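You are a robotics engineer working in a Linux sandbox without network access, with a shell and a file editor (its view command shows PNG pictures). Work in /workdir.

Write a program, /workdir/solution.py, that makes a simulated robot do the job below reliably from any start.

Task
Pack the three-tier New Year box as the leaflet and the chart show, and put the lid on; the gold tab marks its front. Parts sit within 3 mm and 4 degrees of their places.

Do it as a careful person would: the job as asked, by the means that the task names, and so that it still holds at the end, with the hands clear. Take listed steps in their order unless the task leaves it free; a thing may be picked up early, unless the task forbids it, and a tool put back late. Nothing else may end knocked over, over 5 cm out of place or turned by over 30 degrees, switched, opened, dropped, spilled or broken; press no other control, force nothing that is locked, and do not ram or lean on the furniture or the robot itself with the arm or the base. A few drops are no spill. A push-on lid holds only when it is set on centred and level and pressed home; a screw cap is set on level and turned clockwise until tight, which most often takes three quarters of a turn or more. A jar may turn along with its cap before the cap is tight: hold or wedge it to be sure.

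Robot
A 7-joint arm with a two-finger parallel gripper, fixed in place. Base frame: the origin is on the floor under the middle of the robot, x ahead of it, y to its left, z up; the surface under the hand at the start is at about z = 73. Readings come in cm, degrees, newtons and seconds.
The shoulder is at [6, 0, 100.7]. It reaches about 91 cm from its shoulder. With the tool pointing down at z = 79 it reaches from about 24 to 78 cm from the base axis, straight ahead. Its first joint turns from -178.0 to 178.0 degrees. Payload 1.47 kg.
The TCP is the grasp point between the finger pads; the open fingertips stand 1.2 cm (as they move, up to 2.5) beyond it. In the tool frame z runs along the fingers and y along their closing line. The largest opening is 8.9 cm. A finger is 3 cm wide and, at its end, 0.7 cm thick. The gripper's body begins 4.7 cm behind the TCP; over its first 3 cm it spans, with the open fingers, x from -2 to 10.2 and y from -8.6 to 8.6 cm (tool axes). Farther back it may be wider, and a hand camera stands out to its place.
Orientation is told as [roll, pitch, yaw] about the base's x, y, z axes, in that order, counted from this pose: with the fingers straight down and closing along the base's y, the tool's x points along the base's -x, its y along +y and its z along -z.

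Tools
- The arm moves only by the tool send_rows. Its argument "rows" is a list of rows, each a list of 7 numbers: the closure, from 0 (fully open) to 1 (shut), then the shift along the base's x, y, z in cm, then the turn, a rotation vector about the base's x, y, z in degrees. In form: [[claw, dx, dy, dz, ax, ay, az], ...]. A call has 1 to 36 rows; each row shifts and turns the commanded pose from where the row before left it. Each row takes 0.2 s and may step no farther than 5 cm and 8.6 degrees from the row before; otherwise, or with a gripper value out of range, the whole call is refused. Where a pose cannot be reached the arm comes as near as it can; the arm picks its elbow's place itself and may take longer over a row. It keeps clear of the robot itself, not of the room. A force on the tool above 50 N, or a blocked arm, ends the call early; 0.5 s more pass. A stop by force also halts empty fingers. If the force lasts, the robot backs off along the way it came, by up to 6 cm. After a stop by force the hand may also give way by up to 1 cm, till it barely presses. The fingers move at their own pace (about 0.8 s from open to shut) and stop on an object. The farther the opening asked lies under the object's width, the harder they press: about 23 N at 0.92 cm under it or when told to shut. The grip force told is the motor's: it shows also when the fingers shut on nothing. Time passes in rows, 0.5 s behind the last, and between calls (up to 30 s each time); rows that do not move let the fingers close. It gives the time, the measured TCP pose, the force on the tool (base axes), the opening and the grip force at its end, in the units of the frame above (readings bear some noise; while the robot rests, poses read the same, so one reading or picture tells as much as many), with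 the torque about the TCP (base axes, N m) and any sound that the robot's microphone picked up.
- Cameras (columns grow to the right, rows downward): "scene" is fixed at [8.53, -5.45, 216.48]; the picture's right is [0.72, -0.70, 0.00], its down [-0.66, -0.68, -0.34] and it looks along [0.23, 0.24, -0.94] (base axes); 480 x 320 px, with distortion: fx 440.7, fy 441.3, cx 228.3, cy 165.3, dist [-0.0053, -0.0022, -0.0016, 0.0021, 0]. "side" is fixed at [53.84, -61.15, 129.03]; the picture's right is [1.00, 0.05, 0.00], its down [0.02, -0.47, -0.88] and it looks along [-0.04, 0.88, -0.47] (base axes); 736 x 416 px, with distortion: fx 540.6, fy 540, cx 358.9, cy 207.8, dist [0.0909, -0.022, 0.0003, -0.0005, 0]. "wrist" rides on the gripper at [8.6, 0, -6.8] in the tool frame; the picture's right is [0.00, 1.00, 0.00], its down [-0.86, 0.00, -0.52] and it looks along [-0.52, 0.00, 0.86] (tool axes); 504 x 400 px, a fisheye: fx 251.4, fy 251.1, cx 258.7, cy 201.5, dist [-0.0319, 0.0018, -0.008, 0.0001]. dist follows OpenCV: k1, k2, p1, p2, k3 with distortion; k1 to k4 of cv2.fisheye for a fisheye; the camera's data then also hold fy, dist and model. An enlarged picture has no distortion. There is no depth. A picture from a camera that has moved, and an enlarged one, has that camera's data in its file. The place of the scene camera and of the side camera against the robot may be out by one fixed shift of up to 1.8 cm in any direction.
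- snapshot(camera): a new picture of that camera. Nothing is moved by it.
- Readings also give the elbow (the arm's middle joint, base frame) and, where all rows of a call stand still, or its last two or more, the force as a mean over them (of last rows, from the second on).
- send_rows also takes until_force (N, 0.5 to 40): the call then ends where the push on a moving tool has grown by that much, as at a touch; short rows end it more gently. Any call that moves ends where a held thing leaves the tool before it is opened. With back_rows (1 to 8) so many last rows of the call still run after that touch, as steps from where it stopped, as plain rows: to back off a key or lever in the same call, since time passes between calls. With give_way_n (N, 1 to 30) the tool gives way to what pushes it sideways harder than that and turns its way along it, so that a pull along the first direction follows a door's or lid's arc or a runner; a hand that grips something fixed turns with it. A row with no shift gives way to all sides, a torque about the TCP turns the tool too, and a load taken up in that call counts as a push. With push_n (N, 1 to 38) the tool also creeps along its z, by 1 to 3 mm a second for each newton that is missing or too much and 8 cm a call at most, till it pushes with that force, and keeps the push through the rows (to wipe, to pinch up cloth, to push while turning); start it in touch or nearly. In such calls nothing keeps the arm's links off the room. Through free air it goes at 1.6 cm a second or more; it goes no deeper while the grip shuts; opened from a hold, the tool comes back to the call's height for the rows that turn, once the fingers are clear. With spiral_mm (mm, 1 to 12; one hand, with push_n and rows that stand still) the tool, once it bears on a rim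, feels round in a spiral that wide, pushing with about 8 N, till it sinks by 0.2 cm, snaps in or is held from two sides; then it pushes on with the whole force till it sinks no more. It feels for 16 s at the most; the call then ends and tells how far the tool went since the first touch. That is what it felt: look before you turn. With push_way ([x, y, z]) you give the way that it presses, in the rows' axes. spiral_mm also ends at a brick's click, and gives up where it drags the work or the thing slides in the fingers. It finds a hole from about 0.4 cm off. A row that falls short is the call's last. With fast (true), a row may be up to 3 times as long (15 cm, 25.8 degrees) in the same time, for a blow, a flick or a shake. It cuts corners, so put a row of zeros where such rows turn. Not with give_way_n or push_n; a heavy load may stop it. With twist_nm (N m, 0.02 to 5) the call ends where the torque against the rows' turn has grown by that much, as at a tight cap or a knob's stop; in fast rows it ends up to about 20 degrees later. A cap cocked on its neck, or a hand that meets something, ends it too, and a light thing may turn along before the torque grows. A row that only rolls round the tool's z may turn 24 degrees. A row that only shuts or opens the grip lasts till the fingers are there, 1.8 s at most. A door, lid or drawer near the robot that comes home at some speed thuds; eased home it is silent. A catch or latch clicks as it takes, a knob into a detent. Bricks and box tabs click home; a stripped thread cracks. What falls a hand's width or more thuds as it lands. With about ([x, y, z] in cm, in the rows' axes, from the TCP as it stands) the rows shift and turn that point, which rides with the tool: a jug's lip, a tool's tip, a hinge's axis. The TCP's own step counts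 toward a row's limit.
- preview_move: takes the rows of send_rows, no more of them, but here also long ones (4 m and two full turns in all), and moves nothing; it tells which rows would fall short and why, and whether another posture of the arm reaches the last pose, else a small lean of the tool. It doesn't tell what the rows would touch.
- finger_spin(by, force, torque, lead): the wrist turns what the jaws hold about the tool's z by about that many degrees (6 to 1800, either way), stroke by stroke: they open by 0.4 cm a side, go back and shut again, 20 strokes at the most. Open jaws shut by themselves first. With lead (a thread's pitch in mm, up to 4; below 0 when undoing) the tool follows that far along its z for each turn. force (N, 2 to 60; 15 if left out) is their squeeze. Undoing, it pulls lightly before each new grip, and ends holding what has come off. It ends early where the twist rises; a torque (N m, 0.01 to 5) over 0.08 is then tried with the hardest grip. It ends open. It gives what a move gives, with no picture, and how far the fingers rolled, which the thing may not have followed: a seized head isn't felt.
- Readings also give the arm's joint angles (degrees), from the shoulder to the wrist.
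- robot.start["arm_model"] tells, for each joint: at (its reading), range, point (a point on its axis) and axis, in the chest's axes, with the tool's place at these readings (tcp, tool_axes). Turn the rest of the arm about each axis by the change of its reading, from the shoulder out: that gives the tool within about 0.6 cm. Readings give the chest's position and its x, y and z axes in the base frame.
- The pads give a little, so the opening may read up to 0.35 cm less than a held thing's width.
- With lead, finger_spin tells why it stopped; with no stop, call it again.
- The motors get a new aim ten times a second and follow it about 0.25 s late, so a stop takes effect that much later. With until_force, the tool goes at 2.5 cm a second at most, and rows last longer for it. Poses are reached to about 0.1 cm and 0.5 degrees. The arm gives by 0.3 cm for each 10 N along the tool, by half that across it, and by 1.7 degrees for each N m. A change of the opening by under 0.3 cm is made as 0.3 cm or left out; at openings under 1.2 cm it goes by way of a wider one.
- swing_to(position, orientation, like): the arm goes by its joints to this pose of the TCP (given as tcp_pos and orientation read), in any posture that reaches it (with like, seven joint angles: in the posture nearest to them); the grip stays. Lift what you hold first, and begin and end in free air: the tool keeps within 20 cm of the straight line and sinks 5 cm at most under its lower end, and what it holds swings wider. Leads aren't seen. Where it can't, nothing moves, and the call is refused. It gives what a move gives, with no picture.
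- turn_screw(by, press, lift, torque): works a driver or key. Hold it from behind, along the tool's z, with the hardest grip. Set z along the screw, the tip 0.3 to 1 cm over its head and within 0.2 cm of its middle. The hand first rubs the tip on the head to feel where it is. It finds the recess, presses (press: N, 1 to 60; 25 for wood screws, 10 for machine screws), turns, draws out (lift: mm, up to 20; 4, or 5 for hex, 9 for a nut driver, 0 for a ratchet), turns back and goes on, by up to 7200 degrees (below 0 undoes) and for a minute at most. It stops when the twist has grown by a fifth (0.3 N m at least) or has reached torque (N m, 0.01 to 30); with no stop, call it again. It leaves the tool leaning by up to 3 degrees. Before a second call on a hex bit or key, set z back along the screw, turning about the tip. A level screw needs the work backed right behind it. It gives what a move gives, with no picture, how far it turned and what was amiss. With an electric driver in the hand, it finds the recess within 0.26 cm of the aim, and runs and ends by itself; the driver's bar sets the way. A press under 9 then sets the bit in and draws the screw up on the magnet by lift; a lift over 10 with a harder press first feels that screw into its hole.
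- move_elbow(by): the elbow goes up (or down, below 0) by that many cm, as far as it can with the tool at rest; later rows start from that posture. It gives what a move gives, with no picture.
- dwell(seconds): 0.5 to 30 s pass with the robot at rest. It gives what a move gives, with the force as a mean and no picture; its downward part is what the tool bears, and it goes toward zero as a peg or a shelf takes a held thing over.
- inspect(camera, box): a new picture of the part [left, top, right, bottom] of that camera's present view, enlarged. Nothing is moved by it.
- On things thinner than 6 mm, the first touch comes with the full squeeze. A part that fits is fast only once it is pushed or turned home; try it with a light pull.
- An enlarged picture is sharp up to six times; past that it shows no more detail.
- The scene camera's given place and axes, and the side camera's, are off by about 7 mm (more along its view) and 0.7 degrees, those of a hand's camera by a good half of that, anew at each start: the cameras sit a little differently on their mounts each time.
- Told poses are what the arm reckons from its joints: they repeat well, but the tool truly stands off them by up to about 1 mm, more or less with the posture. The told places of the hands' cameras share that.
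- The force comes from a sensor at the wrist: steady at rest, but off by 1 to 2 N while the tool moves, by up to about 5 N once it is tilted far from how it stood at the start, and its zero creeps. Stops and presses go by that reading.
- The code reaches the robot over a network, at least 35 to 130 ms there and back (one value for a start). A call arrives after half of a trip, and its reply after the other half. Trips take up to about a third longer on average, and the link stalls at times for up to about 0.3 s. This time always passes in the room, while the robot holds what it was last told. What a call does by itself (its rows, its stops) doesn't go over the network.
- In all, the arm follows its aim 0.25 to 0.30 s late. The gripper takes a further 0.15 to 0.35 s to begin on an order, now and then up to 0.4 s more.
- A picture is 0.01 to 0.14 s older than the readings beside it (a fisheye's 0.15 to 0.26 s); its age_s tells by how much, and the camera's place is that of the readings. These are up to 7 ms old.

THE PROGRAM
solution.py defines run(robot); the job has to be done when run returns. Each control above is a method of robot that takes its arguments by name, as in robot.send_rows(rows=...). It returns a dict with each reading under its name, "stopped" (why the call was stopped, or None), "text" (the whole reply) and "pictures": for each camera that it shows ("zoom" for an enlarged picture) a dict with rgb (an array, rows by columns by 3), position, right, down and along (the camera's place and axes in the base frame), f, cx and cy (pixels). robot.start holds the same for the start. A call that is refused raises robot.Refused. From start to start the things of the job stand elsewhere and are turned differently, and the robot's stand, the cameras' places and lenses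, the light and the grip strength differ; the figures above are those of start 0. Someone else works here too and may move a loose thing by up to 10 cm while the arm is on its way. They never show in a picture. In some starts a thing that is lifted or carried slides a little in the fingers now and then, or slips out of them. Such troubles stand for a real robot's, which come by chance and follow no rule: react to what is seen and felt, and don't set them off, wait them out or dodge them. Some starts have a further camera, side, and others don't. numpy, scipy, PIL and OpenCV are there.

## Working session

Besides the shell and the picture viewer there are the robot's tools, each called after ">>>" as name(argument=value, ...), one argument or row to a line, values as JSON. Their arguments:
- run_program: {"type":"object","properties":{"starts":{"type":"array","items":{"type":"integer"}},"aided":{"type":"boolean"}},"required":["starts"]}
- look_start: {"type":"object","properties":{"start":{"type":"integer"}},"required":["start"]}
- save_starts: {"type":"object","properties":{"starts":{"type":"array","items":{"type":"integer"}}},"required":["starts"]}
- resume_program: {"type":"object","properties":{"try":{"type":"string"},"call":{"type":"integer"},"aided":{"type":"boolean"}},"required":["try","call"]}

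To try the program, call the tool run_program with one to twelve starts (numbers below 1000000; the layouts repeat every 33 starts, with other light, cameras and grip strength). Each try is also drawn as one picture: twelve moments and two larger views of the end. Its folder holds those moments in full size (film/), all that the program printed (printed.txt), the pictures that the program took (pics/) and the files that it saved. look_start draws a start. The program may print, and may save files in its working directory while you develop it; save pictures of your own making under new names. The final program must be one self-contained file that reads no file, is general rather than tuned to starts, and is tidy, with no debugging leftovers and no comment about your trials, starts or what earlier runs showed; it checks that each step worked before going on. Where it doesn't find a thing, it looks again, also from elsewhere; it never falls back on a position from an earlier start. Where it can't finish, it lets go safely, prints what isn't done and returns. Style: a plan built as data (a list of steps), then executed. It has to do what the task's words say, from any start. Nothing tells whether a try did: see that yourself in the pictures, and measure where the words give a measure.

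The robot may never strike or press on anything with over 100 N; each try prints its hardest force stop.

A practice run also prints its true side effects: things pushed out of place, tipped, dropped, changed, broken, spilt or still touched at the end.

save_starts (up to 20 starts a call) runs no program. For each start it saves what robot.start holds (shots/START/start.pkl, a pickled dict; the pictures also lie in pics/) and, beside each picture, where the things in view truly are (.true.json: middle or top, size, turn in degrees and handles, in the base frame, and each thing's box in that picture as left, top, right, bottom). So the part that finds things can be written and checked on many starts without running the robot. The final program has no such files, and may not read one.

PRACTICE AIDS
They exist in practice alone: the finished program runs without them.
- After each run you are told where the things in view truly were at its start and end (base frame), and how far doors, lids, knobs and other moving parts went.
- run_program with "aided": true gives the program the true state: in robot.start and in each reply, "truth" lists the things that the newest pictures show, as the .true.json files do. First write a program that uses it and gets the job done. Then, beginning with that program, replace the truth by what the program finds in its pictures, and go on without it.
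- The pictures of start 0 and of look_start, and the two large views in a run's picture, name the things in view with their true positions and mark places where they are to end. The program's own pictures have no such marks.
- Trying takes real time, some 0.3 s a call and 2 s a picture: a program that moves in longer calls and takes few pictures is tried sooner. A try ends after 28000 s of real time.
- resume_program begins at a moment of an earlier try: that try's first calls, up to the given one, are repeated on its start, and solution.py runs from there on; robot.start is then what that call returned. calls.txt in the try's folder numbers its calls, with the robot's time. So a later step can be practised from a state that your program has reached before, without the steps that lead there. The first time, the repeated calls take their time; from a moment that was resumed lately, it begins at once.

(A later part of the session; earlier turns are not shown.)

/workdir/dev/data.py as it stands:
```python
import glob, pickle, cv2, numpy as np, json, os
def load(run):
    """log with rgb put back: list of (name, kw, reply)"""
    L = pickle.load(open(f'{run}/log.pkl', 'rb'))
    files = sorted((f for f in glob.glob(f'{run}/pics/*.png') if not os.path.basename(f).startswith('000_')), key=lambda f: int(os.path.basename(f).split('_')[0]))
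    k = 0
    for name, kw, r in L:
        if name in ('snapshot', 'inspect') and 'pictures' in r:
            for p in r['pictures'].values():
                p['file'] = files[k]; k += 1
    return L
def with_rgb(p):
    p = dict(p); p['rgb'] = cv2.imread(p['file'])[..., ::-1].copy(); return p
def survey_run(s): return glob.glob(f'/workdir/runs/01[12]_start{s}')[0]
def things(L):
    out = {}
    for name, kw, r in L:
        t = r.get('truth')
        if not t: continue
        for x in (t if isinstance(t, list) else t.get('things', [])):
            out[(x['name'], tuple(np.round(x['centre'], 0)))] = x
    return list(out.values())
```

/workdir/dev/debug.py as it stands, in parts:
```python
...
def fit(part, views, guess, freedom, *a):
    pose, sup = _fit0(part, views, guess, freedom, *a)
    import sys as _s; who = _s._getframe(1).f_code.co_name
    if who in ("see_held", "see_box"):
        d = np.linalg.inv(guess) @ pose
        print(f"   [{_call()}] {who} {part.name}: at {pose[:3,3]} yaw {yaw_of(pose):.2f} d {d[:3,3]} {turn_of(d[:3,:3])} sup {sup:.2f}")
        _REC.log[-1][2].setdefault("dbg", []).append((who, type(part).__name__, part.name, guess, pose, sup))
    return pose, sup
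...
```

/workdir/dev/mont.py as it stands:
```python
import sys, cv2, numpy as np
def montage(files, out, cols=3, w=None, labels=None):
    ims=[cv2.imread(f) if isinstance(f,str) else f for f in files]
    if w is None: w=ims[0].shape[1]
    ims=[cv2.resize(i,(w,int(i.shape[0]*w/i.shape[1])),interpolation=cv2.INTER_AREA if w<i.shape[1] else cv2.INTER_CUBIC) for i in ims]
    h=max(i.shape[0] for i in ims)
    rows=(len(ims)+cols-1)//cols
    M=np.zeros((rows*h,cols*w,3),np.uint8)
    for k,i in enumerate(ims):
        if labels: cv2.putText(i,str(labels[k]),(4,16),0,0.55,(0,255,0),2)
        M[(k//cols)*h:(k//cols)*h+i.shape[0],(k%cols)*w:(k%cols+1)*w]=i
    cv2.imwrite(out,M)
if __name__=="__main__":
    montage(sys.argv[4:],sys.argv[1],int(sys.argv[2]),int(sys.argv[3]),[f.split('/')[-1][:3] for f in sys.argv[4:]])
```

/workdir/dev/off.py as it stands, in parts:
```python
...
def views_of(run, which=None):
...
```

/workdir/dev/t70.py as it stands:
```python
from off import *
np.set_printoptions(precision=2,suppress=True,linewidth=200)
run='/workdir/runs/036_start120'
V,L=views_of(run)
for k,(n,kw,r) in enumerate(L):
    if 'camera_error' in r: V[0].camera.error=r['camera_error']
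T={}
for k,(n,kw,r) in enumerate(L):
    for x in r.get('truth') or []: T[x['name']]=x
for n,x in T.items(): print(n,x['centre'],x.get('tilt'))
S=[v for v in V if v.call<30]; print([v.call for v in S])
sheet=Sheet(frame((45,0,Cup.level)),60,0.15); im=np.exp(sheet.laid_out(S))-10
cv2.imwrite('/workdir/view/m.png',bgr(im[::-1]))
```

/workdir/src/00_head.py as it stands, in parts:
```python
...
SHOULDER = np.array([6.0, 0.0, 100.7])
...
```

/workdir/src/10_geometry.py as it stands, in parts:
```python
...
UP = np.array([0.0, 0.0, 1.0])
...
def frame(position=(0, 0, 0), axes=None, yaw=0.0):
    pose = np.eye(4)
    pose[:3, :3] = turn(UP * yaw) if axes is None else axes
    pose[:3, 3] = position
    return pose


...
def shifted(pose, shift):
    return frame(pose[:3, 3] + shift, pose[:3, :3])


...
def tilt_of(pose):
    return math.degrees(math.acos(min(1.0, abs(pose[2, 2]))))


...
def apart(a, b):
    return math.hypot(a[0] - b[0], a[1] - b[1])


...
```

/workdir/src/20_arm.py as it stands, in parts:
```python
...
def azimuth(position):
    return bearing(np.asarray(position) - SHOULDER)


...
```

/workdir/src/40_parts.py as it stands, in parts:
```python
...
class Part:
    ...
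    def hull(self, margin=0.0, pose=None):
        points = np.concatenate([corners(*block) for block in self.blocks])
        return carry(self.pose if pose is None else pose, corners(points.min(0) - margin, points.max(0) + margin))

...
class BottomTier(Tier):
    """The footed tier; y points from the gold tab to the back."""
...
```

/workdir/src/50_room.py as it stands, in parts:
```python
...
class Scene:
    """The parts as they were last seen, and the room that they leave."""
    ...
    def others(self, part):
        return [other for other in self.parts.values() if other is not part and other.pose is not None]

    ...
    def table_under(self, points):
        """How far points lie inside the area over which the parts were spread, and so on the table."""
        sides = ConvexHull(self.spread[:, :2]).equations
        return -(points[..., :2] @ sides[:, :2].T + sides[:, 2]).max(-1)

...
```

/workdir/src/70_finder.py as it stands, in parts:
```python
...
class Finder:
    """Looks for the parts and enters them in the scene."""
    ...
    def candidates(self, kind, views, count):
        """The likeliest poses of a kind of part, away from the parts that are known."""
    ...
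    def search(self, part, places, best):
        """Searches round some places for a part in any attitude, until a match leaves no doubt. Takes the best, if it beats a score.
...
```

```bash
cd /workdir/dev; python3 t70.py
```

```text
footed bottom tier [56.7, 12.6, 76.5] 0
lacquer tier [62.0, 31.4, 75.9] 0
lacquer lid [60.3, 52.7, 74.6] 0
long divider [36.3, 52.3, 75.6] 180
short divider [33.3, 52.8, 75.6] 180
taro cup [61.1, -17.3, 75.8] 0
carrot cup [72.5, -9.7, 74.8] 0
lotus root cup [37.2, 11.2, 74.8] 0
kelp roll cup [57.2, -43.5, 74.8] 0
black bean cup [35.5, -0.9, 74.8] 0
chestnut cup [33.9, -21.6, 74.8] 0
[4, 6, 8, 10, 12, 14, 16, 18, 20, 22, 24, 26, 28]
```

View /workdir/view/m.png

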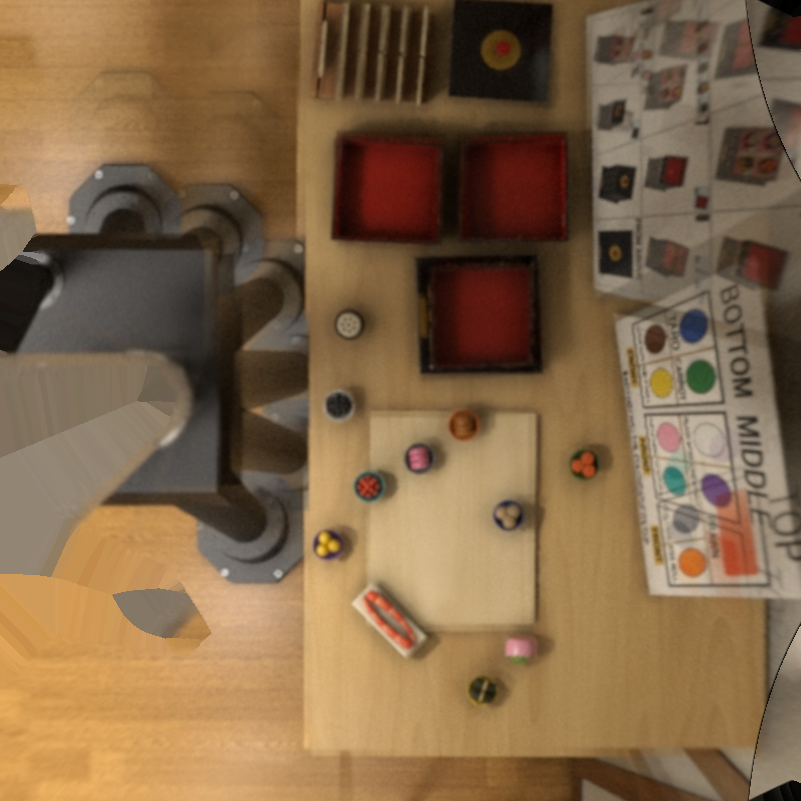

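```bash
cd /workdir; cat > dev/t71.py <<'E'
from off import *
np.set_printoptions(precision=2,suppress=True,linewidth=200)
A=[]
for run in sorted(glob.glob('/workdir/runs/0[123]*')):
    try: L=load(run)
    except Exception: continue
    st=glob.glob(run+'/state_*.pkl')
    if not st: continue
    k=min(int(s.split('_')[-1][:-4]) for s in st); S=pickle.load(open(f'{run}/state_{k}.pkl','rb'))
    if not S['step'].startswith('bottom tier: divider from left'): continue
    for kind,d in S['parts']: A.append((kind,azimuth(d['pose'][:3,3]),apart(d['pose'][:3,3],SHOULDER)))
for kind in sorted({a[0] for a in A}):
    v=np.array([a[1:] for a in A if a[0]==kind]); print(kind,len(v),v.min(0),v.max(0))
run='/workdir/runs/036_start120'
V,L=views_of(run)
for k,(n,kw,r) in enumerate(L):
    if 'camera_error' in r: V[0].camera.error=r['camera_error']
sc=Scene(); f=Finder(types.SimpleNamespace(scene=sc)); f.views=[v for v in V if v.call<30]
box=BottomTier('b',frame((57.08,12.62,80),yaw=1.2)); sc.parts['b']=box
for k,(n,kw,r) in enumerate(L):
    for e in r.get('dbg',[]):
        if e[0]=='measure' and k<75: sc.parts[str(k)]=globals()[e[1]](str(k),e[4])
sc.spread=np.concatenate([p.hull() for p in sc.others(None)])
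for p in f.candidates(Cup,f.views,25): print(p[:3,3], '%.1f'%sc.table_under(p[:3,3]), '%.0f'%azimuth(p[:3,3]))
E
cd dev; python3 t71.py; ls -d ../runs/*start54 ../runs/*start21 ../runs/*start87
```

```text
BottomTier 43 [-13.83  34.86] [46.46 58.4 ]
CrossDivider 86 [40.52 41.04] [97.62 64.64]
Cup 430 [-58.33  25.7 ] [56.24 85.95]
Divider 129 [33.86 45.6 ] [92.61 71.28]
Lid 43 [33.59 64.48] [80.86 78.66]
Rack 43 [39.26 44.43] [93.8 65.7]
ShortDivider 43 [46.27 38.91] [100.37  61.29]
Tier 86 [10.7  31.14] [76.04 67.87]
Tray 43 [-63.44  32.33] [14.92 73.45]
[ 88.84 -24.34  76.1 ] -18.0 -16
[90.09  3.41 76.1 ] -16.3 2
[84.34  2.66 76.1 ] -10.5 2
[-9.16 22.41 76.1 ] -40.6 124
[89.09 11.16 76.1 ] -16.0 8
[86.09 34.41 76.1 ] -15.1 23
[ 62.84 -37.59  76.1 ] 0.3 -33
[ 92.34 -13.34  76.1 ] -17.6 -9
[76.59 42.66 76.1 ] -6.4 31
[83.84  9.16 76.1 ] -10.6 7
[77.84 33.16 76.1 ] -6.7 25
[77.34 23.16 76.1 ] -5.4 18
[76.84 52.66 76.1 ] -7.5 37
[86.09 21.41 76.1 ] -13.9 15
[85.34 -5.59 76.1 ] -10.7 -4
[18.84 30.66 76.1 ] -12.5 67
[ 87.84 -17.84  76.1 ] -14.4 -12
[28.84 22.16 76.1 ] -2.6 44
[ 16.59 -21.34  76.1 ] -15.1 -64
[ 4.09 30.41 76.1 ] -27.3 94
[ 25.84 -25.34  76.1 ] -5.9 -52
[97.34 -8.09 76.1 ] -22.6 -5
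[ 6.34 33.41 76.1 ] -25.0 89
[90.84 28.66 76.1 ] -19.3 19
[97.09 -4.34 76.1 ] -22.6 -3
../runs/012_start21
../runs/019_start54
../runs/021_start54ls: cannot access '../runs/*start87': No such file or directory
```

```bash
cd /workdir; grep -v '^$' runs/036_start114/printed.txt | cut -c1-180 | grep -v "^       \[" | awk '/done: find the parts/{f=1} f' | head -64
```

```text
done: find the parts
   [80] STATE step bottom tier: divider from left to right
   [82] refine Divider first lower divider: at [51.27 55.13 77.62] yaw 100.3 tilt 0.0 d [ 0.02 -0.1   0.22] sup 0.95
   [83] lower f4.0: -0.06 over; side [-0.02  0.06] [-0.   -0.2  -0.11] F [-0.3, 0.3, 0.4] roll -51 
   [87] see_held first lower divider: at [54.9  10.65 85.19] yaw 86.22 d [0.01 0.06 0.38] [ 0.   -0.04  0.13] sup 0.97
   [90] feel 0.04: STOP [-0.36 -0.05  0.02] [0.01 0.14 0.06] F [0.1, -0.7, 0.2]
   [91] feel 0.15: STOP [ 0.35 -0.09 -0.8 ] [-0.2  -3.46 -0.05] F [-0.1, 0.4, 0.1]
   [94] see_held first lower divider: at [54.96 10.86 85.11] yaw 86.36 d [0.09 0.03 0.34] [ 0.   -0.04  0.04] sup 1.00
   [97] feel 0.04: STOP [-0.37  0.02  0.03] [ 0.14 -0.02  0.28] F [0.0, -0.6, 0.2]
   [98] feel 0.15: STOP [ 0.33  0.06 -0.88] [ 0.1  -4.02 -0.01] F [-0.9, -1.1, 1.4]
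   [101] see_held first lower divider: at [54.93 10.96 84.91] yaw 86.19 d [0.08 0.01 0.1 ] [-0.    0.    0.03] sup 1.00
   [104] feel 0.04: STOP [-0.44 -0.07  0.13] [-0.19  0.68  0.01] F [-0.1, -0.6, 0.1]
   [105] feel 0.15: STOP [ 0.35  0.   -0.8 ] [ 0.1  -3.52  0.12] F [-0.3, -0.8, 0.2]
   [108] see_held first lower divider: at [54.98 10.97 84.8 ] yaw 86.34 d [-0.02  0.01 -0.02] [0.   0.02 0.05] sup 1.00
   [111] feel 0.04: STOP [-0.44 -0.05  0.09] [-0.11  0.36 -0.18] F [-0.6, -0.6, 0.1]
   [112] feel 0.15: STOP [ 0.28  0.02 -0.68] [ 0.11 -2.34  0.22] F [-0.3, -0.4, 0.1]
first lower divider: the first lower divider does not go in
   [113] NEXT first lower divider of 1 ways: width 0.4 open 1.5 pick [54.89  9.9  85.84] up [-0.03 -0.01 -1.  ] -> place [ 50.8  -23.36  77.6 ] up [ 0.  0. -1.] part up [0. 0. 1.]
   [115] lower f3.0: 2.70 over; side [-0.08 -0.04] [ 0.    0.66 -0.34] F [-0.1, -0.1, 0.6] roll -13 STOP
   [117] lower f3.0: 2.74 over; side [0.   0.01] [0.1  0.16 0.36] F [-0.8, 0.5, 1.3] roll -13 STOP
   [119] lower f3.0: 2.80 over; side [0.07 0.04] [-0.2  -0.44 -0.14] F [-0.2, 0.2, 0.7] roll -13 STOP
   [121] lower f3.0: 2.73 over; side [-0.03 -0.02] [ 0.1   0.26 -0.14] F [-0.7, 0.3, 1.0] roll -12 STOP
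   [123] lower f3.0: 2.71 over; side [ 0.02 -0.  ] [ 0.2   0.26 -0.14] F [-0.5, 0.3, 0.9] roll -13 STOP
   [125] lower f3.0: 2.71 over; side [-0.01 -0.02] [ 0.   -0.04  0.16] F [-0.6, 0.4, 1.1] roll -13 STOP
   [127] lower f3.0: 2.72 over; side [0.02 0.05] [ 0.   -0.04  0.16] F [-0.9, 0.4, 1.3] roll -12 STOP
   [129] lower f3.0: 2.21 over; side [-0.05 -0.02] [ 0.   -0.04  0.16] F [-0.5, 0.3, 1.2] roll -13 STOP
   [133] retrace Divider first lower divider: at [ 52.23 -23.81  78.79] yaw -15.1 tilt 0.0 d [ 0.03 -0.08 -0.02] sup 0.77
   [134] lower f4.0: 0.05 over; side [-0.03  0.01] [-0.   -0.3  -0.33] F [-0.3, 0.0, 0.4] roll -12 
first lower divider: the fingers did not get hold of the first lower divider
   [137] STATE step bottom tier: divider from left to right
   [143] FELL BACK first lower divider False
   [151] likeliest 206000: at [ 53.23 -20.1   74.17] up [-0.    1.    0.02] score 0.48
   [157] likeliest 65106: at [ 53.23 -20.07  74.26] up [ 0.01  1.   -0.01] score 0.48
   [157] LOCATED first lower divider middle [ 52.77 -21.84  74.34] up [ 0. -1. -0.] score 0.48 truth ([52.8, -21.8, 74.2], 90)
   [157] NEXT first lower divider of 46 ways: width 3.6 open 5.0 pick [ 50.49 -21.23  77.46] up [ 0.71 -0.   -0.71] -> place [50.53  7.54 84.85] up [-0.66 -0.   -0.75] part up [-1.
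   [159] retrace Divider first lower divider: at [ 53.11 -20.08  74.21] yaw -14.8 tilt 90.0 d [-0.12  0.13 -0.02] sup 1.00
   [160] lower f4.0: -0.03 over; side [-0.03 -0.04] [-0.24 -0.1  -0.06] F [-0.2, 0.3, 0.1] roll -11 
   [161] lower f3.0: 0.53 over; side [ 0.37 -0.02] [-0.21 -0.2   0.01] F [-0.3, 0.0, 0.6] roll -11 STOP
   [167] lower f3.0: 0.64 over; side [-0.44  0.04] [ 0.3  -0.   -0.18] F [-0.8, -0.2, 0.8] roll 14 STOP
   [169] NEXT first lower divider of 156 ways: width 0.4 open 3.0 pick [47.43 10.59 87.02] up [-0.7   0.07 -0.71] -> place [ 47.81 -22.56  77.7 ] up [ 0.71 -0.   -0.71] part up [0.
   [171] retrace Divider first lower divider: at [47.72  9.51 82.44] yaw 0.2 tilt 89.7 d [ 0.   -0.04  0.01] sup 0.95
   [172] lower f4.0: -0.05 over; side [0.08 0.05] [0.19 0.33 0.14] F [0.0, -0.1, 0.2] roll -70 
   [177] lower f3.0: 1.42 over; side [ 1.06 -0.01] [-0.08  0.4  -0.19] F [-0.1, 0.2, 0.5] roll -13 STOP
   [187] FELL BACK first lower divider True
   [189] retrace Divider first lower divider: at [ 52.37 -23.84  77.63] yaw -15.3 tilt 0.0 d [ 0.01 -0.03  0.01] sup 1.00
   [190] lower f4.0: 0.07 over; side [-0.01 -0.  ] [0.3 0.2 0.1] F [-0.4, -0.1, 0.4] roll -12 
   [193] send_rows stopped: stopped in row 6: the held thing left the tool; the commanded pose is now the measured one at [52.19, -12.62, 83.65] F [-0.3, -0.3, 0.7] M [0.02, -0.01,
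first lower divider: the first lower divider slipped out of the fingers
   [195] STATE step bottom tier: divider from left to right
   [201] FELL BACK first lower divider False
   [209] likeliest 206000: at [ 52.72 -19.12  77.54] up [-0.01  0.17  0.99] score 0.38
   [215] likeliest 65106: at [ 52.8  -19.1   77.64] up [0.   0.17 0.99] score 0.37
   [215] LOCATED first lower divider middle [ 52.82 -18.79  75.75] up [0.   0.15 0.99] score 0.37 truth ([52.8, -19.1, 75.8], 0)
   [215] NEXT first lower divider of 104 ways: width 0.4 open 3.0 pick [ 56.75 -19.37  78.23] up [ 0.   -0.15 -0.99] -> place [ 56.08 -24.77  77.3 ] up [ 0.  0. -1.] part up [0. 0.
   [217] retrace Divider first lower divider: at [ 52.73 -19.12  77.59] yaw 177.1 tilt 9.1 d [0.07 0.05 0.06] sup 0.87
   [219] lower f4.0: -0.04 over; side [-0.    0.08] [ 0.15 -0.06  0.21] F [-0.2, -0.2, 0.5] roll -18 
   [224] lower f3.0: 1.46 over; side [ 0. -0.] [-0.05  0.14 -0.12] F [-0.4, 0.1, 0.6] roll -12 STOP
   [232] FELL BACK first lower divider True
   [234] retrace Divider first lower divider: at [ 52.26 -23.87  77.69] yaw -14.3 tilt 0.0 d [-0.06 -0.03 -0.  ] sup 0.94
   [235] lower f4.0: 0.04 over; side [-0.01  0.  ] [ 0.2  -0.1  -0.14] F [-0.2, -0.2, 0.5] roll -13 
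   [239] see_held first lower divider: at [55.04 11.08 85.27] yaw 86.26 d [0.07 0.04 0.49] [-0.   -0.06  0.1 ] sup 0.88
   [242] feel 0.04: STOP [-0.41 -0.03  0.02] [0.11 0.06 0.11] F [0.1, -1.0, 0.4]
   [244] lower f3.0: 4.35 over; side [ 0.03 -0.01] [-0.1   0.06 -0.09] F [-0.5, -0.2, 0.2] roll -75 STOP
   [245] lower f7.0: 1.23 over; side [ 0.03 -0.02] [-0.1   0.26 -0.19] F [-0.5, -0.4, 1.9] roll -75 STOP
```

```bash
cd /workdir; grep -v '^$' runs/036_start113/printed.txt | cut -c1-180 | grep -v "^       \[" | awk '/STATE step middle tier on/{f=1} f' | head -56; cd dev; python3 t64.py | cut -c1-150
```

```text
   [265] STATE step middle tier on
   [268] refine Tier middle tier: at [35.05 16.99 78.86] yaw -1.1 tilt 0.4 d [ 0.02 -0.06  0.06] sup 1.00
   [269] lower f4.0: -0.07 over; side [0.07 0.02] [ 0.03 -0.22  0.  ] F [0.0, -0.5, 0.0] roll 19 
   [273] see_held middle tier: at [48.89 -4.3  86.93] yaw -2.18 d [ 0.11 -0.04 -0.03] [ 0.17  0.13 -0.08] sup 0.60
   [275] lower f3.0: 1.73 over; side [ 0.05 -0.01] [-0.06 -0.11 -0.13] F [0.4, 0.0, -0.3] roll -13 STOP
   [277] lower f3.0: 1.85 over; side [0.04 0.12] [-0.06 -0.01 -0.03] F [1.3, 0.1, -1.6] roll -13 STOP
   [279] lower f3.0: 1.85 over; side [ 0.01 -0.02] [-0.06 -0.11 -0.03] F [1.1, -0.3, -1.8] roll -13 STOP
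   [281] lower f3.0: 1.25 over; side [-0.02 -0.  ] [ 0.04 -0.11 -0.03] F [1.0, -0.5, -0.9] roll -13 STOP
   [283] lower f3.0: 1.64 over; side [ 0.05 -0.07] [ 0.04 -0.01  0.07] F [1.4, 0.6, -2.5] roll -13 STOP
   [285] lower f3.0: 1.96 over; side [-0.13  0.06] [ 0.24  0.29 -0.23] F [0.8, 0.0, -2.1] roll -13 STOP
   [287] lower f3.0: 1.28 over; side [0.03 0.  ] [-0.06 -0.21  0.07] F [0.2, -0.6, -1.1] roll -13 STOP
   [291] see_held middle tier: at [48.69 -4.36 87.1 ] yaw -2.07 d [-0.05 -0.04  0.09] [ 0.22 -0.01  0.  ] sup 0.62
   [293] lower f3.0: 2.04 over; side [ 0.02 -0.03] [-0.04  0.1  -0.03] F [0.2, 0.2, -1.5] roll -13 STOP
   [295] lower f3.0: 1.41 over; side [-0.02  0.04] [ 0.16 -0.11 -0.04] F [0.1, 0.2, -0.6] roll -13 STOP
   [297] lower f3.0: 1.70 over; side [ 0.06 -0.08] [ 0.06 -0.   -0.03] F [-0.5, 0.2, -1.8] roll -13 STOP
   [299] lower f3.0: 1.37 over; side [-0.09  0.08] [ 0.06 -0.01  0.37] F [0.1, -0.5, 0.3] roll -13 STOP
   [301] lower f3.0: 1.38 over; side [0.02 0.01] [-0.04 -0.   -0.13] F [0.1, -0.2, 0.6] roll -13 STOP
   [303] lower f3.0: 1.38 over; side [-0.    0.06] [-0.04 -0.   -0.13] F [-1.0, 0.6, -0.6] roll -13 STOP
   [305] lower f3.0: 1.38 over; side [-0.03  0.07] [-0.14 -0.   -0.03] F [-0.4, -1.4, 0.1] roll -13 STOP
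   [309] see_held middle tier: at [48.56 -4.21 87.09] yaw -1.45 d [ 0.09 -0.    0.01] [0.29 0.11 0.12] sup 0.62
   [317] see_held middle tier: at [47.24 -3.97 87.01] yaw 1.09 d [ 0.04 -0.01 -0.03] [-0.01  0.01 -0.05] sup 0.63
   [319] lower f3.0: 1.78 over; side [0.04 0.07] [0.05 0.38 0.29] F [2.2, -0.4, -0.9] roll -16 STOP
   [321] lower f3.0: 1.81 over; side [-0.02 -0.  ] [ 0.05 -0.02 -0.01] F [0.6, -0.6, 0.4] roll -16 STOP
   [323] lower f3.0: 2.29 over; side [ 0.   -0.03] [-0.15 -0.32 -0.11] F [0.5, -0.4, -1.0] roll -16 STOP
   [325] lower f3.0: 1.82 over; side [-0.05  0.1 ] [ 0.35  0.08 -0.11] F [-0.1, -1.1, 0.2] roll -16 STOP
   [327] lower f3.0: 1.85 over; side [0.01 0.01] [-0.15  0.18 -0.11] F [0.5, -0.6, 0.0] roll -16 STOP
   [329] lower f3.0: 1.77 over; side [-0.01  0.01] [-0.15 -0.12  0.39] F [0.9, -0.1, -0.4] roll -16 STOP
   [331] lower f3.0: 1.96 over; side [0.05 0.07] [ 0.15 -0.02  0.39] F [1.5, 0.0, -1.3] roll -16 STOP
middle tier: the middle tier does not go in
   [334] send_rows stopped: stopped in row 14: the held thing left the tool; the commanded pose is now the measured one at [34.77, 9.59, 85.29] F [0.3, 0.1, -0.7] M [-0.01, 0.02, 0
middle tier: the middle tier slipped out of the fingers
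   [336] STATE step middle tier on
   [340] measure Tier : at [37.15 11.94 79.37] yaw 1.3 tilt 1.3 d [-0.24 -0.21  0.57] sup 0.94
   [343] refine Tier middle tier: at [37.12 12.   79.12] yaw 1.3 tilt 2.8 d [-0.03  0.07 -0.25] sup 0.96
   [344] lower f4.0: 0.03 over; side [-0.04  0.03] [0.07 0.16 0.09] F [0.3, 0.0, 0.7] roll 7 
middle tier: the fingers did not get hold of the middle tier
   [347] STATE step middle tier on
   [351] measure Tier : at [37.11 11.77 79.47] yaw 2.0 tilt 0.7 d [-0.06 -0.3   0.67] sup 0.97
   [354] refine Tier middle tier: at [37.16 11.93 79.78] yaw 1.7 tilt 1.9 d [0.06 0.15 0.31] sup 0.94
   [355] lower f4.0: 0.09 over; side [-0.   -0.04] [ 0.01 -0.05 -0.1 ] F [0.4, -0.4, -0.2] roll 31 
   [357] send_rows stopped: stopped in row 8: the held thing left the tool; the commanded pose is now the measured one at [36.92, 19.66, 85.13] F [0.3, -0.2, -0.2] M [0.02, 0.04, 0
middle tier: the middle tier slipped out of the fingers
   [359] STATE step middle tier on
   [363] measure Tier : at [37.04 13.4  78.77] yaw 2.4 tilt 0.2 d [-0.09 -0.33 -0.03] sup 1.00
   [366] refine Tier middle tier: at [37.09 13.42 78.77] yaw 2.3 tilt 0.7 d [ 0.06  0.01 -0.  ] sup 1.00
   [367] lower f4.0: 0.02 over; side [0.03 0.05] [ 0.04  0.09 -0.21] F [0.2, 0.4, 0.2] roll 32 
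   [371] see_held middle tier: at [47.2  -4.19 86.78] yaw 1.41 d [-0.   -0.06 -0.2 ] [2.06 0.31 0.22] sup 0.99
   [373] lower f3.0: 0.62 over; side [-0.01  0.04] [-0.08  0.19  0.15] F [0.1, 0.1, -2.0] roll 3 STOP
   [374] lower f6.0: 0.80 over; side [0.05 0.  ] [-0.  0. -0.] F [0.3, -0.1, -2.2] roll 3 STOP
   [378] refine Tier middle tier: at [50.57 -3.66 85.2 ] yaw 1.4 tilt 1.0 d [ 0.02 -0.04 -0.  ] sup 1.00
middle tier: off [ 0.02 -0.04 -0.  ] turn [ 0.8 -0.6 -0.8] 
done: middle tier on
   [378] STATE step middle tier: divider from left to right
   [380] refine Divider second lower divider: at [38.3  37.56 77.51] yaw 93.1 tilt 0.0 d [-0.05 -0.13  0.11] sup 1.00
   [381] lower f4.0: -0.05 over; side [-0.11 -0.02] [ 0.3  -0.4  -0.09] F [0.2, -0.3, -0.1] roll -45 
   [385] see_held second lower divider: at [50.54 -3.69 90.09] yaw -88.62 d [-0.03 -0.05  0.11] [-0.   -0.01  0.07] sup 1.00
Divider 223 median [ 0.05 -0.    0.12] sd [0.07 0.05 0.07] sup [0.5  0.66 1.  ]
    036_start114 87 [-0.09  0.05  0.59] after fit [-0.1   0.11  0.97] sup 0.97 tilt 4
    036_start114 94 [-0.04  0.02  0.96] after fit [-0.13  0.05  1.3 ] sup 1.00 tilt 5
    036_start114 101 [-0.14  0.06  1.28] after fit [-0.23  0.06  1.39] sup 1.00 tilt 6
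    036_start114 108 [-0.24  0.13  1.4 ] after fit [-0.22  0.13  1.38] sup 1.00 tilt 9
    036_start117 472 [-0.02  0.04 -0.68] after fit [-0.15  0.   -0.44] sup 0.97 tilt 0
CrossDivider 184 median [ 0.03 -0.01  0.13] sd [0.06 0.04 0.09] sup [0.61 0.81 0.94]
    017_start36 115 [ 0.15 -0.07  0.65] after fit [ 0.16 -0.08  0.73] sup 0.89 tilt 180
Cup 295 median [0.06 0.   1.5 ] sd [0.06 0.04 0.09] sup [1. 1. 1.]
    017_start39 355 [-0.01  0.    0.45] after fit [-0.06 -0.   -1.5 ] sup 1.00 tilt 0
    018_start50 532 [-0.03  0.05  0.46] after fit [-0.06 -0.   -1.5 ] sup 1.00 tilt 0
    018_start50 548 [-0.08 -0.04  0.48] after fit [-0.06 -0.   -1.5 ] sup 1.00 tilt 0
    018_start50 564 [-0.08 -0.04  0.55] after fit [-0.06 -0.   -1.5 ] sup 1.00 tilt 0
    018_start50 580 [-0.04 -0.    0.55] after fit [-0.06 -0.   -1.5 ] sup 1.00 tilt 0
Tier 148 median [0.01 0.   0.09] sd [0.05 0.06 0.11] sup [0.55 0.61 1.  ]
    018_start35 454 [-0.01 -0.08  0.83] after fit [-0.11 -0.14  0.76] sup 0.53 tilt 2
    018_start35 470 [-0.09 -0.16  0.74] after fit [-0.11 -0.13  0.7 ] sup 0.53 tilt 2
    018_start35 486 [-0.06 -0.19  0.78] after fit [-0.05 -0.14  0.64] sup 0.55 tilt 2
    018_start35 502 [ 0.2  -0.06  1.03] after fit [0.22 0.01 0.93] sup 0.53 tilt 3
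    018_start41 368 [-0.   -0.09  0.48] after fit [-0.01 -0.14  0.46] sup 0.55 tilt 2
    018_start41 384 [ 0.01 -0.21  0.48] after fit [ 0.01 -0.21  0.48] sup 0.55 tilt 2
    018_start41 400 [ 0.01 -0.13  0.49] after fit [ 0.03 -0.13  0.49] sup 0.55 tilt 1
    018_start41 416 [ 0.   -0.13  0.5 ] after fit [ 0.01 -0.12  0.5 ] sup 0.55 tilt 1
    018_start47 908 [0.04 0.05 0.63] after fit [-0.01  0.03  0.66] sup 0.56 tilt 2
    018_start47 924 [-0.07  0.04  0.74] after fit [-0.07  0.03  0.74] sup 0.56 tilt 2
    018_start47 940 [-0.03 -0.01  0.68] after fit [-0.04 -0.01  0.74] sup 0.57 tilt 2
    018_start47 956 [-0.    0.04  1.01] after fit [-0.05  0.03  1.02] sup 0.57 tilt 1
    018_start47 981 [-0.07  0.04  1.06] after fit [-0.1  -0.06  1.01] sup 0.58 tilt 1
    018_start47 997 [-0.06 -0.1   1.12] after fit [-0.08 -0.09  1.14] sup 0.57 tilt 0
    018_start55 1820 [ 0.02 -0.09  0.55] after fit [ 0.04 -0.02  0.03] sup 0.99 tilt 2
    029_start67 362 [-0.02 -0.05  0.53] after fit [-0.02  0.    0.18] sup 0.77 tilt 1
    029_start76 559 [-0.07 -0.04  0.64] after fit [-0.01  0.    0.17] sup 0.90 tilt 2
    036_start113 273 [0.12 0.04 0.87] after fit [0.01 0.01 0.84] sup 0.60 tilt 2
    036_start113 291 [ 0.17 -0.03  0.72] after fit [ 0.23 -0.06  0.81] sup 0.62 tilt 3
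    036_start113 309 [ 0.13 -0.01  0.99] after fit [0.04 0.01 1.  ] sup 0.62 tilt 1
    036_start113 317 [ 0.01 -0.06  1.05] after fit [-0.03 -0.07  1.02] sup 0.63 tilt 1
ShortDivider 64 median [ 0.05 -0.02  0.12] sd [0.05 0.05 0.06] sup [0.2  0.23 0.4 ]
Lid 67 median [0.08 0.01 0.05] sd [0.09 0.05 0.07] sup [0.78 0.8  0.85]
```

```bash
cd /workdir; cat > dev/t72.py <<'E'
from off import *
np.set_printoptions(precision=2,suppress=True,linewidth=200)
import time
runs=sorted(glob.glob('/workdir/runs/018_start35')+glob.glob('/workdir/runs/018_start4[17]')+glob.glob('/workdir/runs/029_start[67][67]')+glob.glob('/workdir/runs/036*'))
for run in runs:
    L=load(run); ks=[k for k,(n,kw,r) in enumerate(L) if any(e[0]=='see_held' and e[1] in sys.argv[1].split(',') for e in r.get('dbg',[]))]
    if not ks: continue
    V,L=views_of(run,set(ks))
    for k,(n,kw,r) in enumerate(L):
        if 'camera_error' in r: V[0].camera.error=r['camera_error']
    for v in V:
        e=[e for e in L[v.call][2]['dbg'] if e[0]=='see_held'][0]
        p=globals()[e[1]](e[2],e[3]); key={'Tier':'lacquer tier','Lid':'lid','Tray':'tray'}.get(e[1],'divider')
        c=[x for x in L[v.call][2].get('truth') or [] if key in x['name']]
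        t=min(c,key=lambda x:np.linalg.norm(x['centre']-p.middle)) if c else None
        out=[]
        for down in (0,0.5,1.0):
            pose,sup=fit(p,[v],shifted(e[3],-UP*down),p.play)
            d=(t['centre']-p.hull(pose=pose).mean(0))@v.hand[:3,:3] if t else (pose-e[3])[:3,3]
            out.append(f'{d} t{tilt_of(pose):.1f} s{sup:.2f}')
        print(run[-12:],v.call,t and t['tilt'],' | '.join(out))
E
cd dev; python3 t72.py Tier,Lid
```

```text
/018_start35 258 1 [ 0.03 -0.06  0.04] t0.6 s1.00 | [ 0.06 -0.02 -0.05] t0.4 s1.00 | [ 0.16 -0.   -0.79] t0.3 s0.53
/018_start35 454 2 [-0.1  -0.14  0.85] t0.9 s0.53 | [ 0.04 -0.03 -0.01] t2.6 s0.94 | [ 0.07 -0.09 -0.14] t1.8 s0.94
/018_start35 470 2 [-0.1  -0.13  0.78] t0.9 s0.54 | [ 0.02 -0.02 -0.05] t2.6 s0.93 | [ 0.05 -0.08 -0.17] t1.8 s0.93
/018_start35 486 2 [-0.04 -0.15  0.73] t0.9 s0.55 | [ 0.06 -0.06 -0.01] t2.3 s0.94 | [ 0.09 -0.12 -0.13] t1.5 s0.94
/018_start35 502 3 [0.23 0.01 1.02] t0.8 s0.54 | [0.1  0.11 0.16] t3.5 s0.86 | [0.12 0.04 0.03] t3.3 s0.86
/018_start41 247 1 [ 0.14  0.03 -0.  ] t1.3 s1.00 | [ 0.17  0.07 -0.09] t0.9 s1.00 | [ 0.2   0.12 -0.19] t0.8 s1.00
/018_start41 368 2 [-0.   -0.14  0.55] t0.2 s0.59 | [ 0.01 -0.07 -0.13] t0.9 s0.86 | [ 0.03 -0.11 -0.27] t0.4 s0.86
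/018_start41 384 2 [ 0.02 -0.2   0.57] t0.3 s0.59 | [ 0.03 -0.11 -0.2 ] t0.9 s0.86 | [ 0.04 -0.16 -0.34] t0.3 s0.86
/018_start41 400 1 [ 0.04 -0.13  0.58] t0.1 s0.57 | [ 0.04 -0.05 -0.14] t1.1 s0.86 | [ 0.05 -0.09 -0.27] t0.7 s0.86
/018_start41 416 1 [ 0.02 -0.11  0.59] t0.3 s0.58 | [ 0.02 -0.04 -0.14] t0.8 s0.86 | [ 0.03 -0.08 -0.27] t0.5 s0.86
/018_start41 441 1 [-0.02 -0.06 -0.11] t0.4 s0.86 | [-0.01 -0.1  -0.25] t0.7 s0.86 | [ 0.01 -0.14 -0.38] t1.7 s0.87
/018_start47 835 1 [ 0.17 -0.11  0.07] t0.9 s1.00 | [ 0.19 -0.07 -0.01] t0.5 s1.00 | [ 0.25 -0.01 -0.72] t0.5 s0.53
/018_start47 851 0 [ 0.06 -0.12  0.01] t0.2 s1.00 | [ 0.08 -0.08 -0.07] t0.7 s0.99 | [ 0.2  -0.07 -0.87] t0.0 s0.53
/018_start47 867 0 [ 0.09 -0.03 -0.  ] t0.3 s1.00 | [ 0.11  0.   -0.08] t0.4 s0.99 | [ 0.23  0.01 -0.89] t0.4 s0.52
/018_start47 883 0 [ 0.15 -0.11  0.02] t0.2 s1.00 | [ 0.18 -0.07 -0.06] t0.6 s1.00 | [ 0.29 -0.06 -0.87] t0.2 s0.52
/018_start47 908 2 [0.   0.03 0.75] t0.4 s0.55 | [ 0.11 -0.04  0.  ] t1.6 s1.00 | [ 0.14 -0.01 -0.07] t1.1 s1.00
/018_start47 924 2 [-0.06  0.03  0.83] t0.2 s0.55 | [ 0.07 -0.05  0.02] t1.6 s0.99 | [ 0.09 -0.01 -0.06] t1.1 s0.99
/018_start47 940 2 [-0.03 -0.01  0.83] t0.3 s0.56 | [ 0.1  -0.09 -0.  ] t1.6 s0.99 | [ 0.12 -0.05 -0.08] t1.1 s0.99
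/018_start47 956 1 [-0.04  0.03  1.11] t0.4 s0.56 | [ 0.11 -0.05  0.09] t1.7 s1.00 | [ 0.13 -0.02  0.02] t1.3 s0.99
/018_start47 981 1 [-0.09 -0.05  1.1 ] t0.2 s0.57 | [ 0.08 -0.07  0.11] t1.0 s1.00 | [ 0.1  -0.04  0.03] t0.5 s1.00
/018_start47 997 0 [-0.07 -0.08  1.22] t0.3 s0.56 | [ 0.04 -0.09  0.14] t0.9 s1.00 | [ 0.06 -0.06  0.07] t0.4 s1.00
/029_start66 310 1 [ 0.1  -0.04 -0.04] t0.7 s0.98 | [ 0.13  0.01 -0.14] t0.5 s0.95 | [ 0.19  0.02 -0.86] t0.3 s0.51
/029_start66 448 1 [ 0.06 -0.01 -0.09] t0.7 s0.95 | [ 0.09  0.03 -0.18] t0.8 s0.97 | [ 0.14  0.05 -1.06] t0.4 s0.50
/029_start66 565 0 [0.1  0.02 0.07] t0.3 s0.92 | [0.1  0.02 0.07] t0.3 s0.92 | [0.11 0.02 0.06] t0.3 s0.92
/029_start67 223 1 [ 0.02 -0.04 -0.  ] t0.5 s1.00 | [ 0.04 -0.01 -0.09] t0.2 s1.00 | [ 0.15 -0.05 -0.74] t0.5 s0.54
/029_start67 362 1 [0.01 0.01 0.26] t2.2 s0.78 | [ 0.13 -0.04  0.05] t2.1 s0.97 | [ 0.16 -0.1  -0.05] t1.7 s0.96
/029_start67 489 0 [ 0.06 -0.02  0.08] t0.2 s0.90 | [ 0.06 -0.02  0.07] t0.2 s0.90 | [ 0.06 -0.02  0.07] t0.3 s0.90
/029_start76 407 1 [-0.08  0.02  0.08] t0.7 s1.00 | [-0.06  0.06 -0.01] t0.1 s1.00 | [-0.04  0.1  -0.11] t0.7 s1.00
/029_start76 559 2 [-0.01  0.01  0.27] t1.8 s0.91 | [ 0.09 -0.04  0.06] t2.0 s0.95 | [ 0.13 -0.08 -0.07] t2.1 s0.93
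036_start109 262 1 [ 0.06  0.02 -0.03] t0.9 s1.00 | [ 0.1   0.06 -0.13] t0.5 s1.00 | [ 0.13  0.12 -0.23] t0.8 s1.00
036_start109 402 1 [ 0.07  0.16 -0.04] t0.8 s0.99 | [ 0.1   0.1  -0.16] t0.2 s0.99 | [ 0.21  0.11 -0.86] t0.4 s0.53
036_start109 521 0 [0.12 0.11 0.02] t0.2 s0.88 | [0.12 0.11 0.02] t0.2 s0.88 | [0.12 0.11 0.02] t0.2 s0.88
036_start110 240 1 [ 0.09 -0.04  0.02] t0.7 s1.00 | [ 0.11  0.   -0.08] t0.1 s1.00 | [ 0.2  -0.01 -0.84] t0.5 s0.50
036_start110 406 1 [ 0.18 -0.09  0.12] t2.0 s0.92 | [ 0.21 -0.14  0.03] t2.1 s0.91 | [ 0.18 -0.15 -0.77] t0.4 s0.49
036_start110 651 0 [ 0.02 -0.08  0.05] t0.2 s0.86 | [ 0.02 -0.08  0.04] t0.2 s0.86 | [ 0.02 -0.08  0.04] t0.2 s0.86
036_start111 214 1 [-0.01 -0.1   0.01] t0.4 s1.00 | [ 0.01 -0.06 -0.08] t0.3 s1.00 | [ 0.1  -0.05 -0.86] t0.2 s0.54
036_start111 356 1 [-0.04 -0.04 -0.13] t0.3 s1.00 | [-0.02 -0.   -0.22] t0.4 s1.00 | [ 0.01  0.04 -0.31] t1.1 s1.00
036_start111 502 0 [ 0.05 -0.11  0.02] t0.3 s0.87 | [ 0.05 -0.11  0.02] t0.3 s0.87 | [ 0.05 -0.11  0.02] t0.3 s0.86
036_start112 300 1 [ 0.09 -0.03  0.04] t1.1 s1.00 | [ 0.12  0.01 -0.06] t0.5 s0.99 | [ 0.14  0.05 -0.16] t0.6 s0.99
036_start112 439 1 [-0.02  0.06 -0.04] t1.7 s1.00 | [ 0.01  0.01 -0.13] t1.3 s1.00 | [ 0.04 -0.04 -0.23] t1.0 s1.00
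036_start112 571 0 [0.04 0.04 0.03] t0.3 s0.82 | [0.04 0.04 0.03] t0.3 s0.82 | [0.04 0.04 0.03] t0.3 s0.82
036_start113 273 2 [0.02 0.01 0.93] t0.3 s0.57 | [ 0.13 -0.12 -0.  ] t1.8 s1.00 | [ 0.15 -0.07 -0.1 ] t1.1 s1.00
036_start113 291 3 [ 0.23 -0.06  0.91] t0.4 s0.57 | [ 0.1  -0.12 -0.06] t3.4 s1.00 | [ 0.12 -0.09 -0.13] t3.2 s1.00
036_start113 309 1 [0.05 0.01 1.09] t0.6 s0.56 | [ 0.1  -0.1   0.05] t1.5 s1.00 | [ 0.12 -0.06 -0.04] t1.0 s1.00
036_start113 317 1 [-0.02 -0.06  1.11] t0.4 s0.57 | [ 0.08 -0.17  0.06] t1.4 s1.00 | [ 0.1  -0.13 -0.02] t0.8 s1.00
036_start113 371 1 [ 0.03  0.01 -0.03] t2.0 s1.00 | [ 0.06 -0.03 -0.11] t1.6 s1.00 | [ 0.09 -0.07 -0.2 ] t1.2 s1.00
036_start113 523 1 [ 0.07 -0.1  -0.01] t1.5 s1.00 | [ 0.09 -0.06 -0.1 ] t0.9 s1.00 | [ 0.12 -0.02 -0.21] t0.4 s0.99
036_start113 644 0 [ 0.06 -0.11  0.09] t0.3 s0.80 | [ 0.06 -0.11  0.09] t0.3 s0.81 | [ 0.06 -0.11  0.09] t0.3 s0.80
036_start114 378 0 [ 0.1  -0.05 -0.09] t0.4 s1.00 | [ 0.12 -0.02 -0.19] t0.4 s1.00 | [ 0.22 -0.06 -0.88] t0.5 s0.53
036_start114 528 1 [ 0.09  0.   -0.01] t0.8 s1.00 | [ 0.13 -0.05 -0.11] t0.4 s1.00 | [ 0.21 -0.1  -0.73] t0.5 s0.53
036_start114 706 1 [ 0.09 -0.06  0.02] t0.3 s0.92 | [ 0.1  -0.06  0.02] t0.3 s0.93 | [ 0.1  -0.06  0.02] t0.3 s0.93
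036_start115 232 1 [-0.    0.01 -0.12] t0.8 s0.97 | [ 0.02  0.05 -0.23] t0.2 s0.97 | [ 0.1   0.02 -0.97] t0.4 s0.52
036_start115 372 1 [0.11 0.07 0.06] t1.6 s1.00 | [ 0.14  0.01 -0.04] t1.1 s1.00 | [ 0.17 -0.04 -0.15] t0.8 s1.00
036_start115 499 0 [0.2  0.   0.03] t0.4 s0.92 | [0.2  0.   0.03] t0.4 s0.92 | [0.2  0.01 0.03] t0.4 s0.92
036_start116 280 0 [ 0.07 -0.03 -0.1 ] t0.4 s1.00 | [ 0.09 -0.   -0.18] t0.7 s0.99 | [ 0.16 -0.03 -0.9 ] t0.1 s0.53
036_start116 421 0 [ 0.05 -0.01 -0.07] t0.3 s1.00 | [ 0.08  0.02 -0.16] t0.3 s0.99 | [ 0.16  0.   -0.86] t0.2 s0.54
036_start116 538 0 [ 0.1  -0.09  0.08] t0.5 s0.83 | [ 0.1  -0.09  0.08] t0.5 s0.83 | [ 0.1  -0.09  0.08] t0.5 s0.83
036_start117 428 1 [ 0.03 -0.   -0.  ] t1.2 s1.00 | [ 0.05  0.05 -0.1 ] t0.5 s1.00 | [ 0.17  0.05 -0.83] t0.7 s0.51
036_start117 599 1 [0.1  0.   0.01] t0.9 s1.00 | [ 0.12 -0.04 -0.08] t0.4 s1.00 | [ 0.22 -0.07 -0.78] t0.4 s0.51
036_start118 289 0 [ 0.03 -0.1  -0.02] t0.5 s1.00 | [ 0.05 -0.06 -0.12] t0.4 s0.99 | [ 0.14 -0.08 -0.92] t0.5 s0.55
036_start118 546 1 [ 0.04 -0.11  0.05] t0.9 s1.00 | [ 0.06 -0.07 -0.06] t0.5 s1.00 | [ 0.09 -0.03 -0.17] t1.1 s1.00
036_start118 717 0 [ 0.05 -0.1   0.05] t0.1 s0.90 | [ 0.05 -0.1   0.05] t0.1 s0.90 | [ 0.05 -0.1   0.05] t0.1 s0.90
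036_start119 313 1 [ 0.14 -0.02  0.06] t1.8 s0.95 | [ 0.17 -0.07 -0.03] t1.9 s0.95 | [ 0.2  -0.11 -0.12] t2.2 s0.94
036_start119 485 1 [ 0.13 -0.04  0.12] t1.5 s0.97 | [ 0.17 -0.1  -0.  ] t1.5 s0.97 | [ 0.14 -0.07 -0.64] t0.8 s0.54
036_start119 612 0 [ 0.14 -0.03  0.07] t0.0 s0.85 | [ 0.14 -0.03  0.06] t0.1 s0.85 | [ 0.14 -0.03  0.06] t0.1 s0.85
```

```bash
cd /workdir; cat > dev/t73.py <<'E'
import glob,re,collections
C=collections.Counter()
for f in sorted(glob.glob('/workdir/runs/029*/printed.txt')+glob.glob('/workdir/runs/03[046]*/printed.txt')):
    n=0;name=None
    for l in open(f):
        m=re.search(r'\[(\d+)\] see_held (.*?):',l)
        if m: n+=1;name=m.group(2);k=m.group(1)
        elif l[:1].isalpha() and n:
            ok=': off' in l
            C[(name.split()[-1],n,ok)]+=1
            if n>1: print(f[14:26],k,name,n,l[:70].strip())
            n=0
for k in sorted(C): print(k,C[k])
E
python3 dev/t73.py
```

```text
030_start82/ 306 middle tier 4 middle tier: the middle tier does not go in
030_start82/ 398 middle tier 4 middle tier: the middle tier does not go in
030_start82/ 479 middle tier 4 middle tier: the middle tier does not go in
030_start82/ 560 middle tier 4 middle tier: the middle tier does not go in
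034_start102 129 first crossing divider 2 first crossing divider: off [-0.03  0.02 -0.13] turn [0.  0.  0.1]
036_start113 317 middle tier 4 middle tier: the middle tier does not go in
036_start114 108 first lower divider 4 first lower divider: the first lower divider does not go in
('divider', 1, False) 1
('divider', 1, True) 184
('divider', 2, True) 1
('divider', 4, False) 1
('lid', 1, True) 27
('tier', 1, True) 62
('tier', 4, False) 5
('tray', 1, True) 27
```

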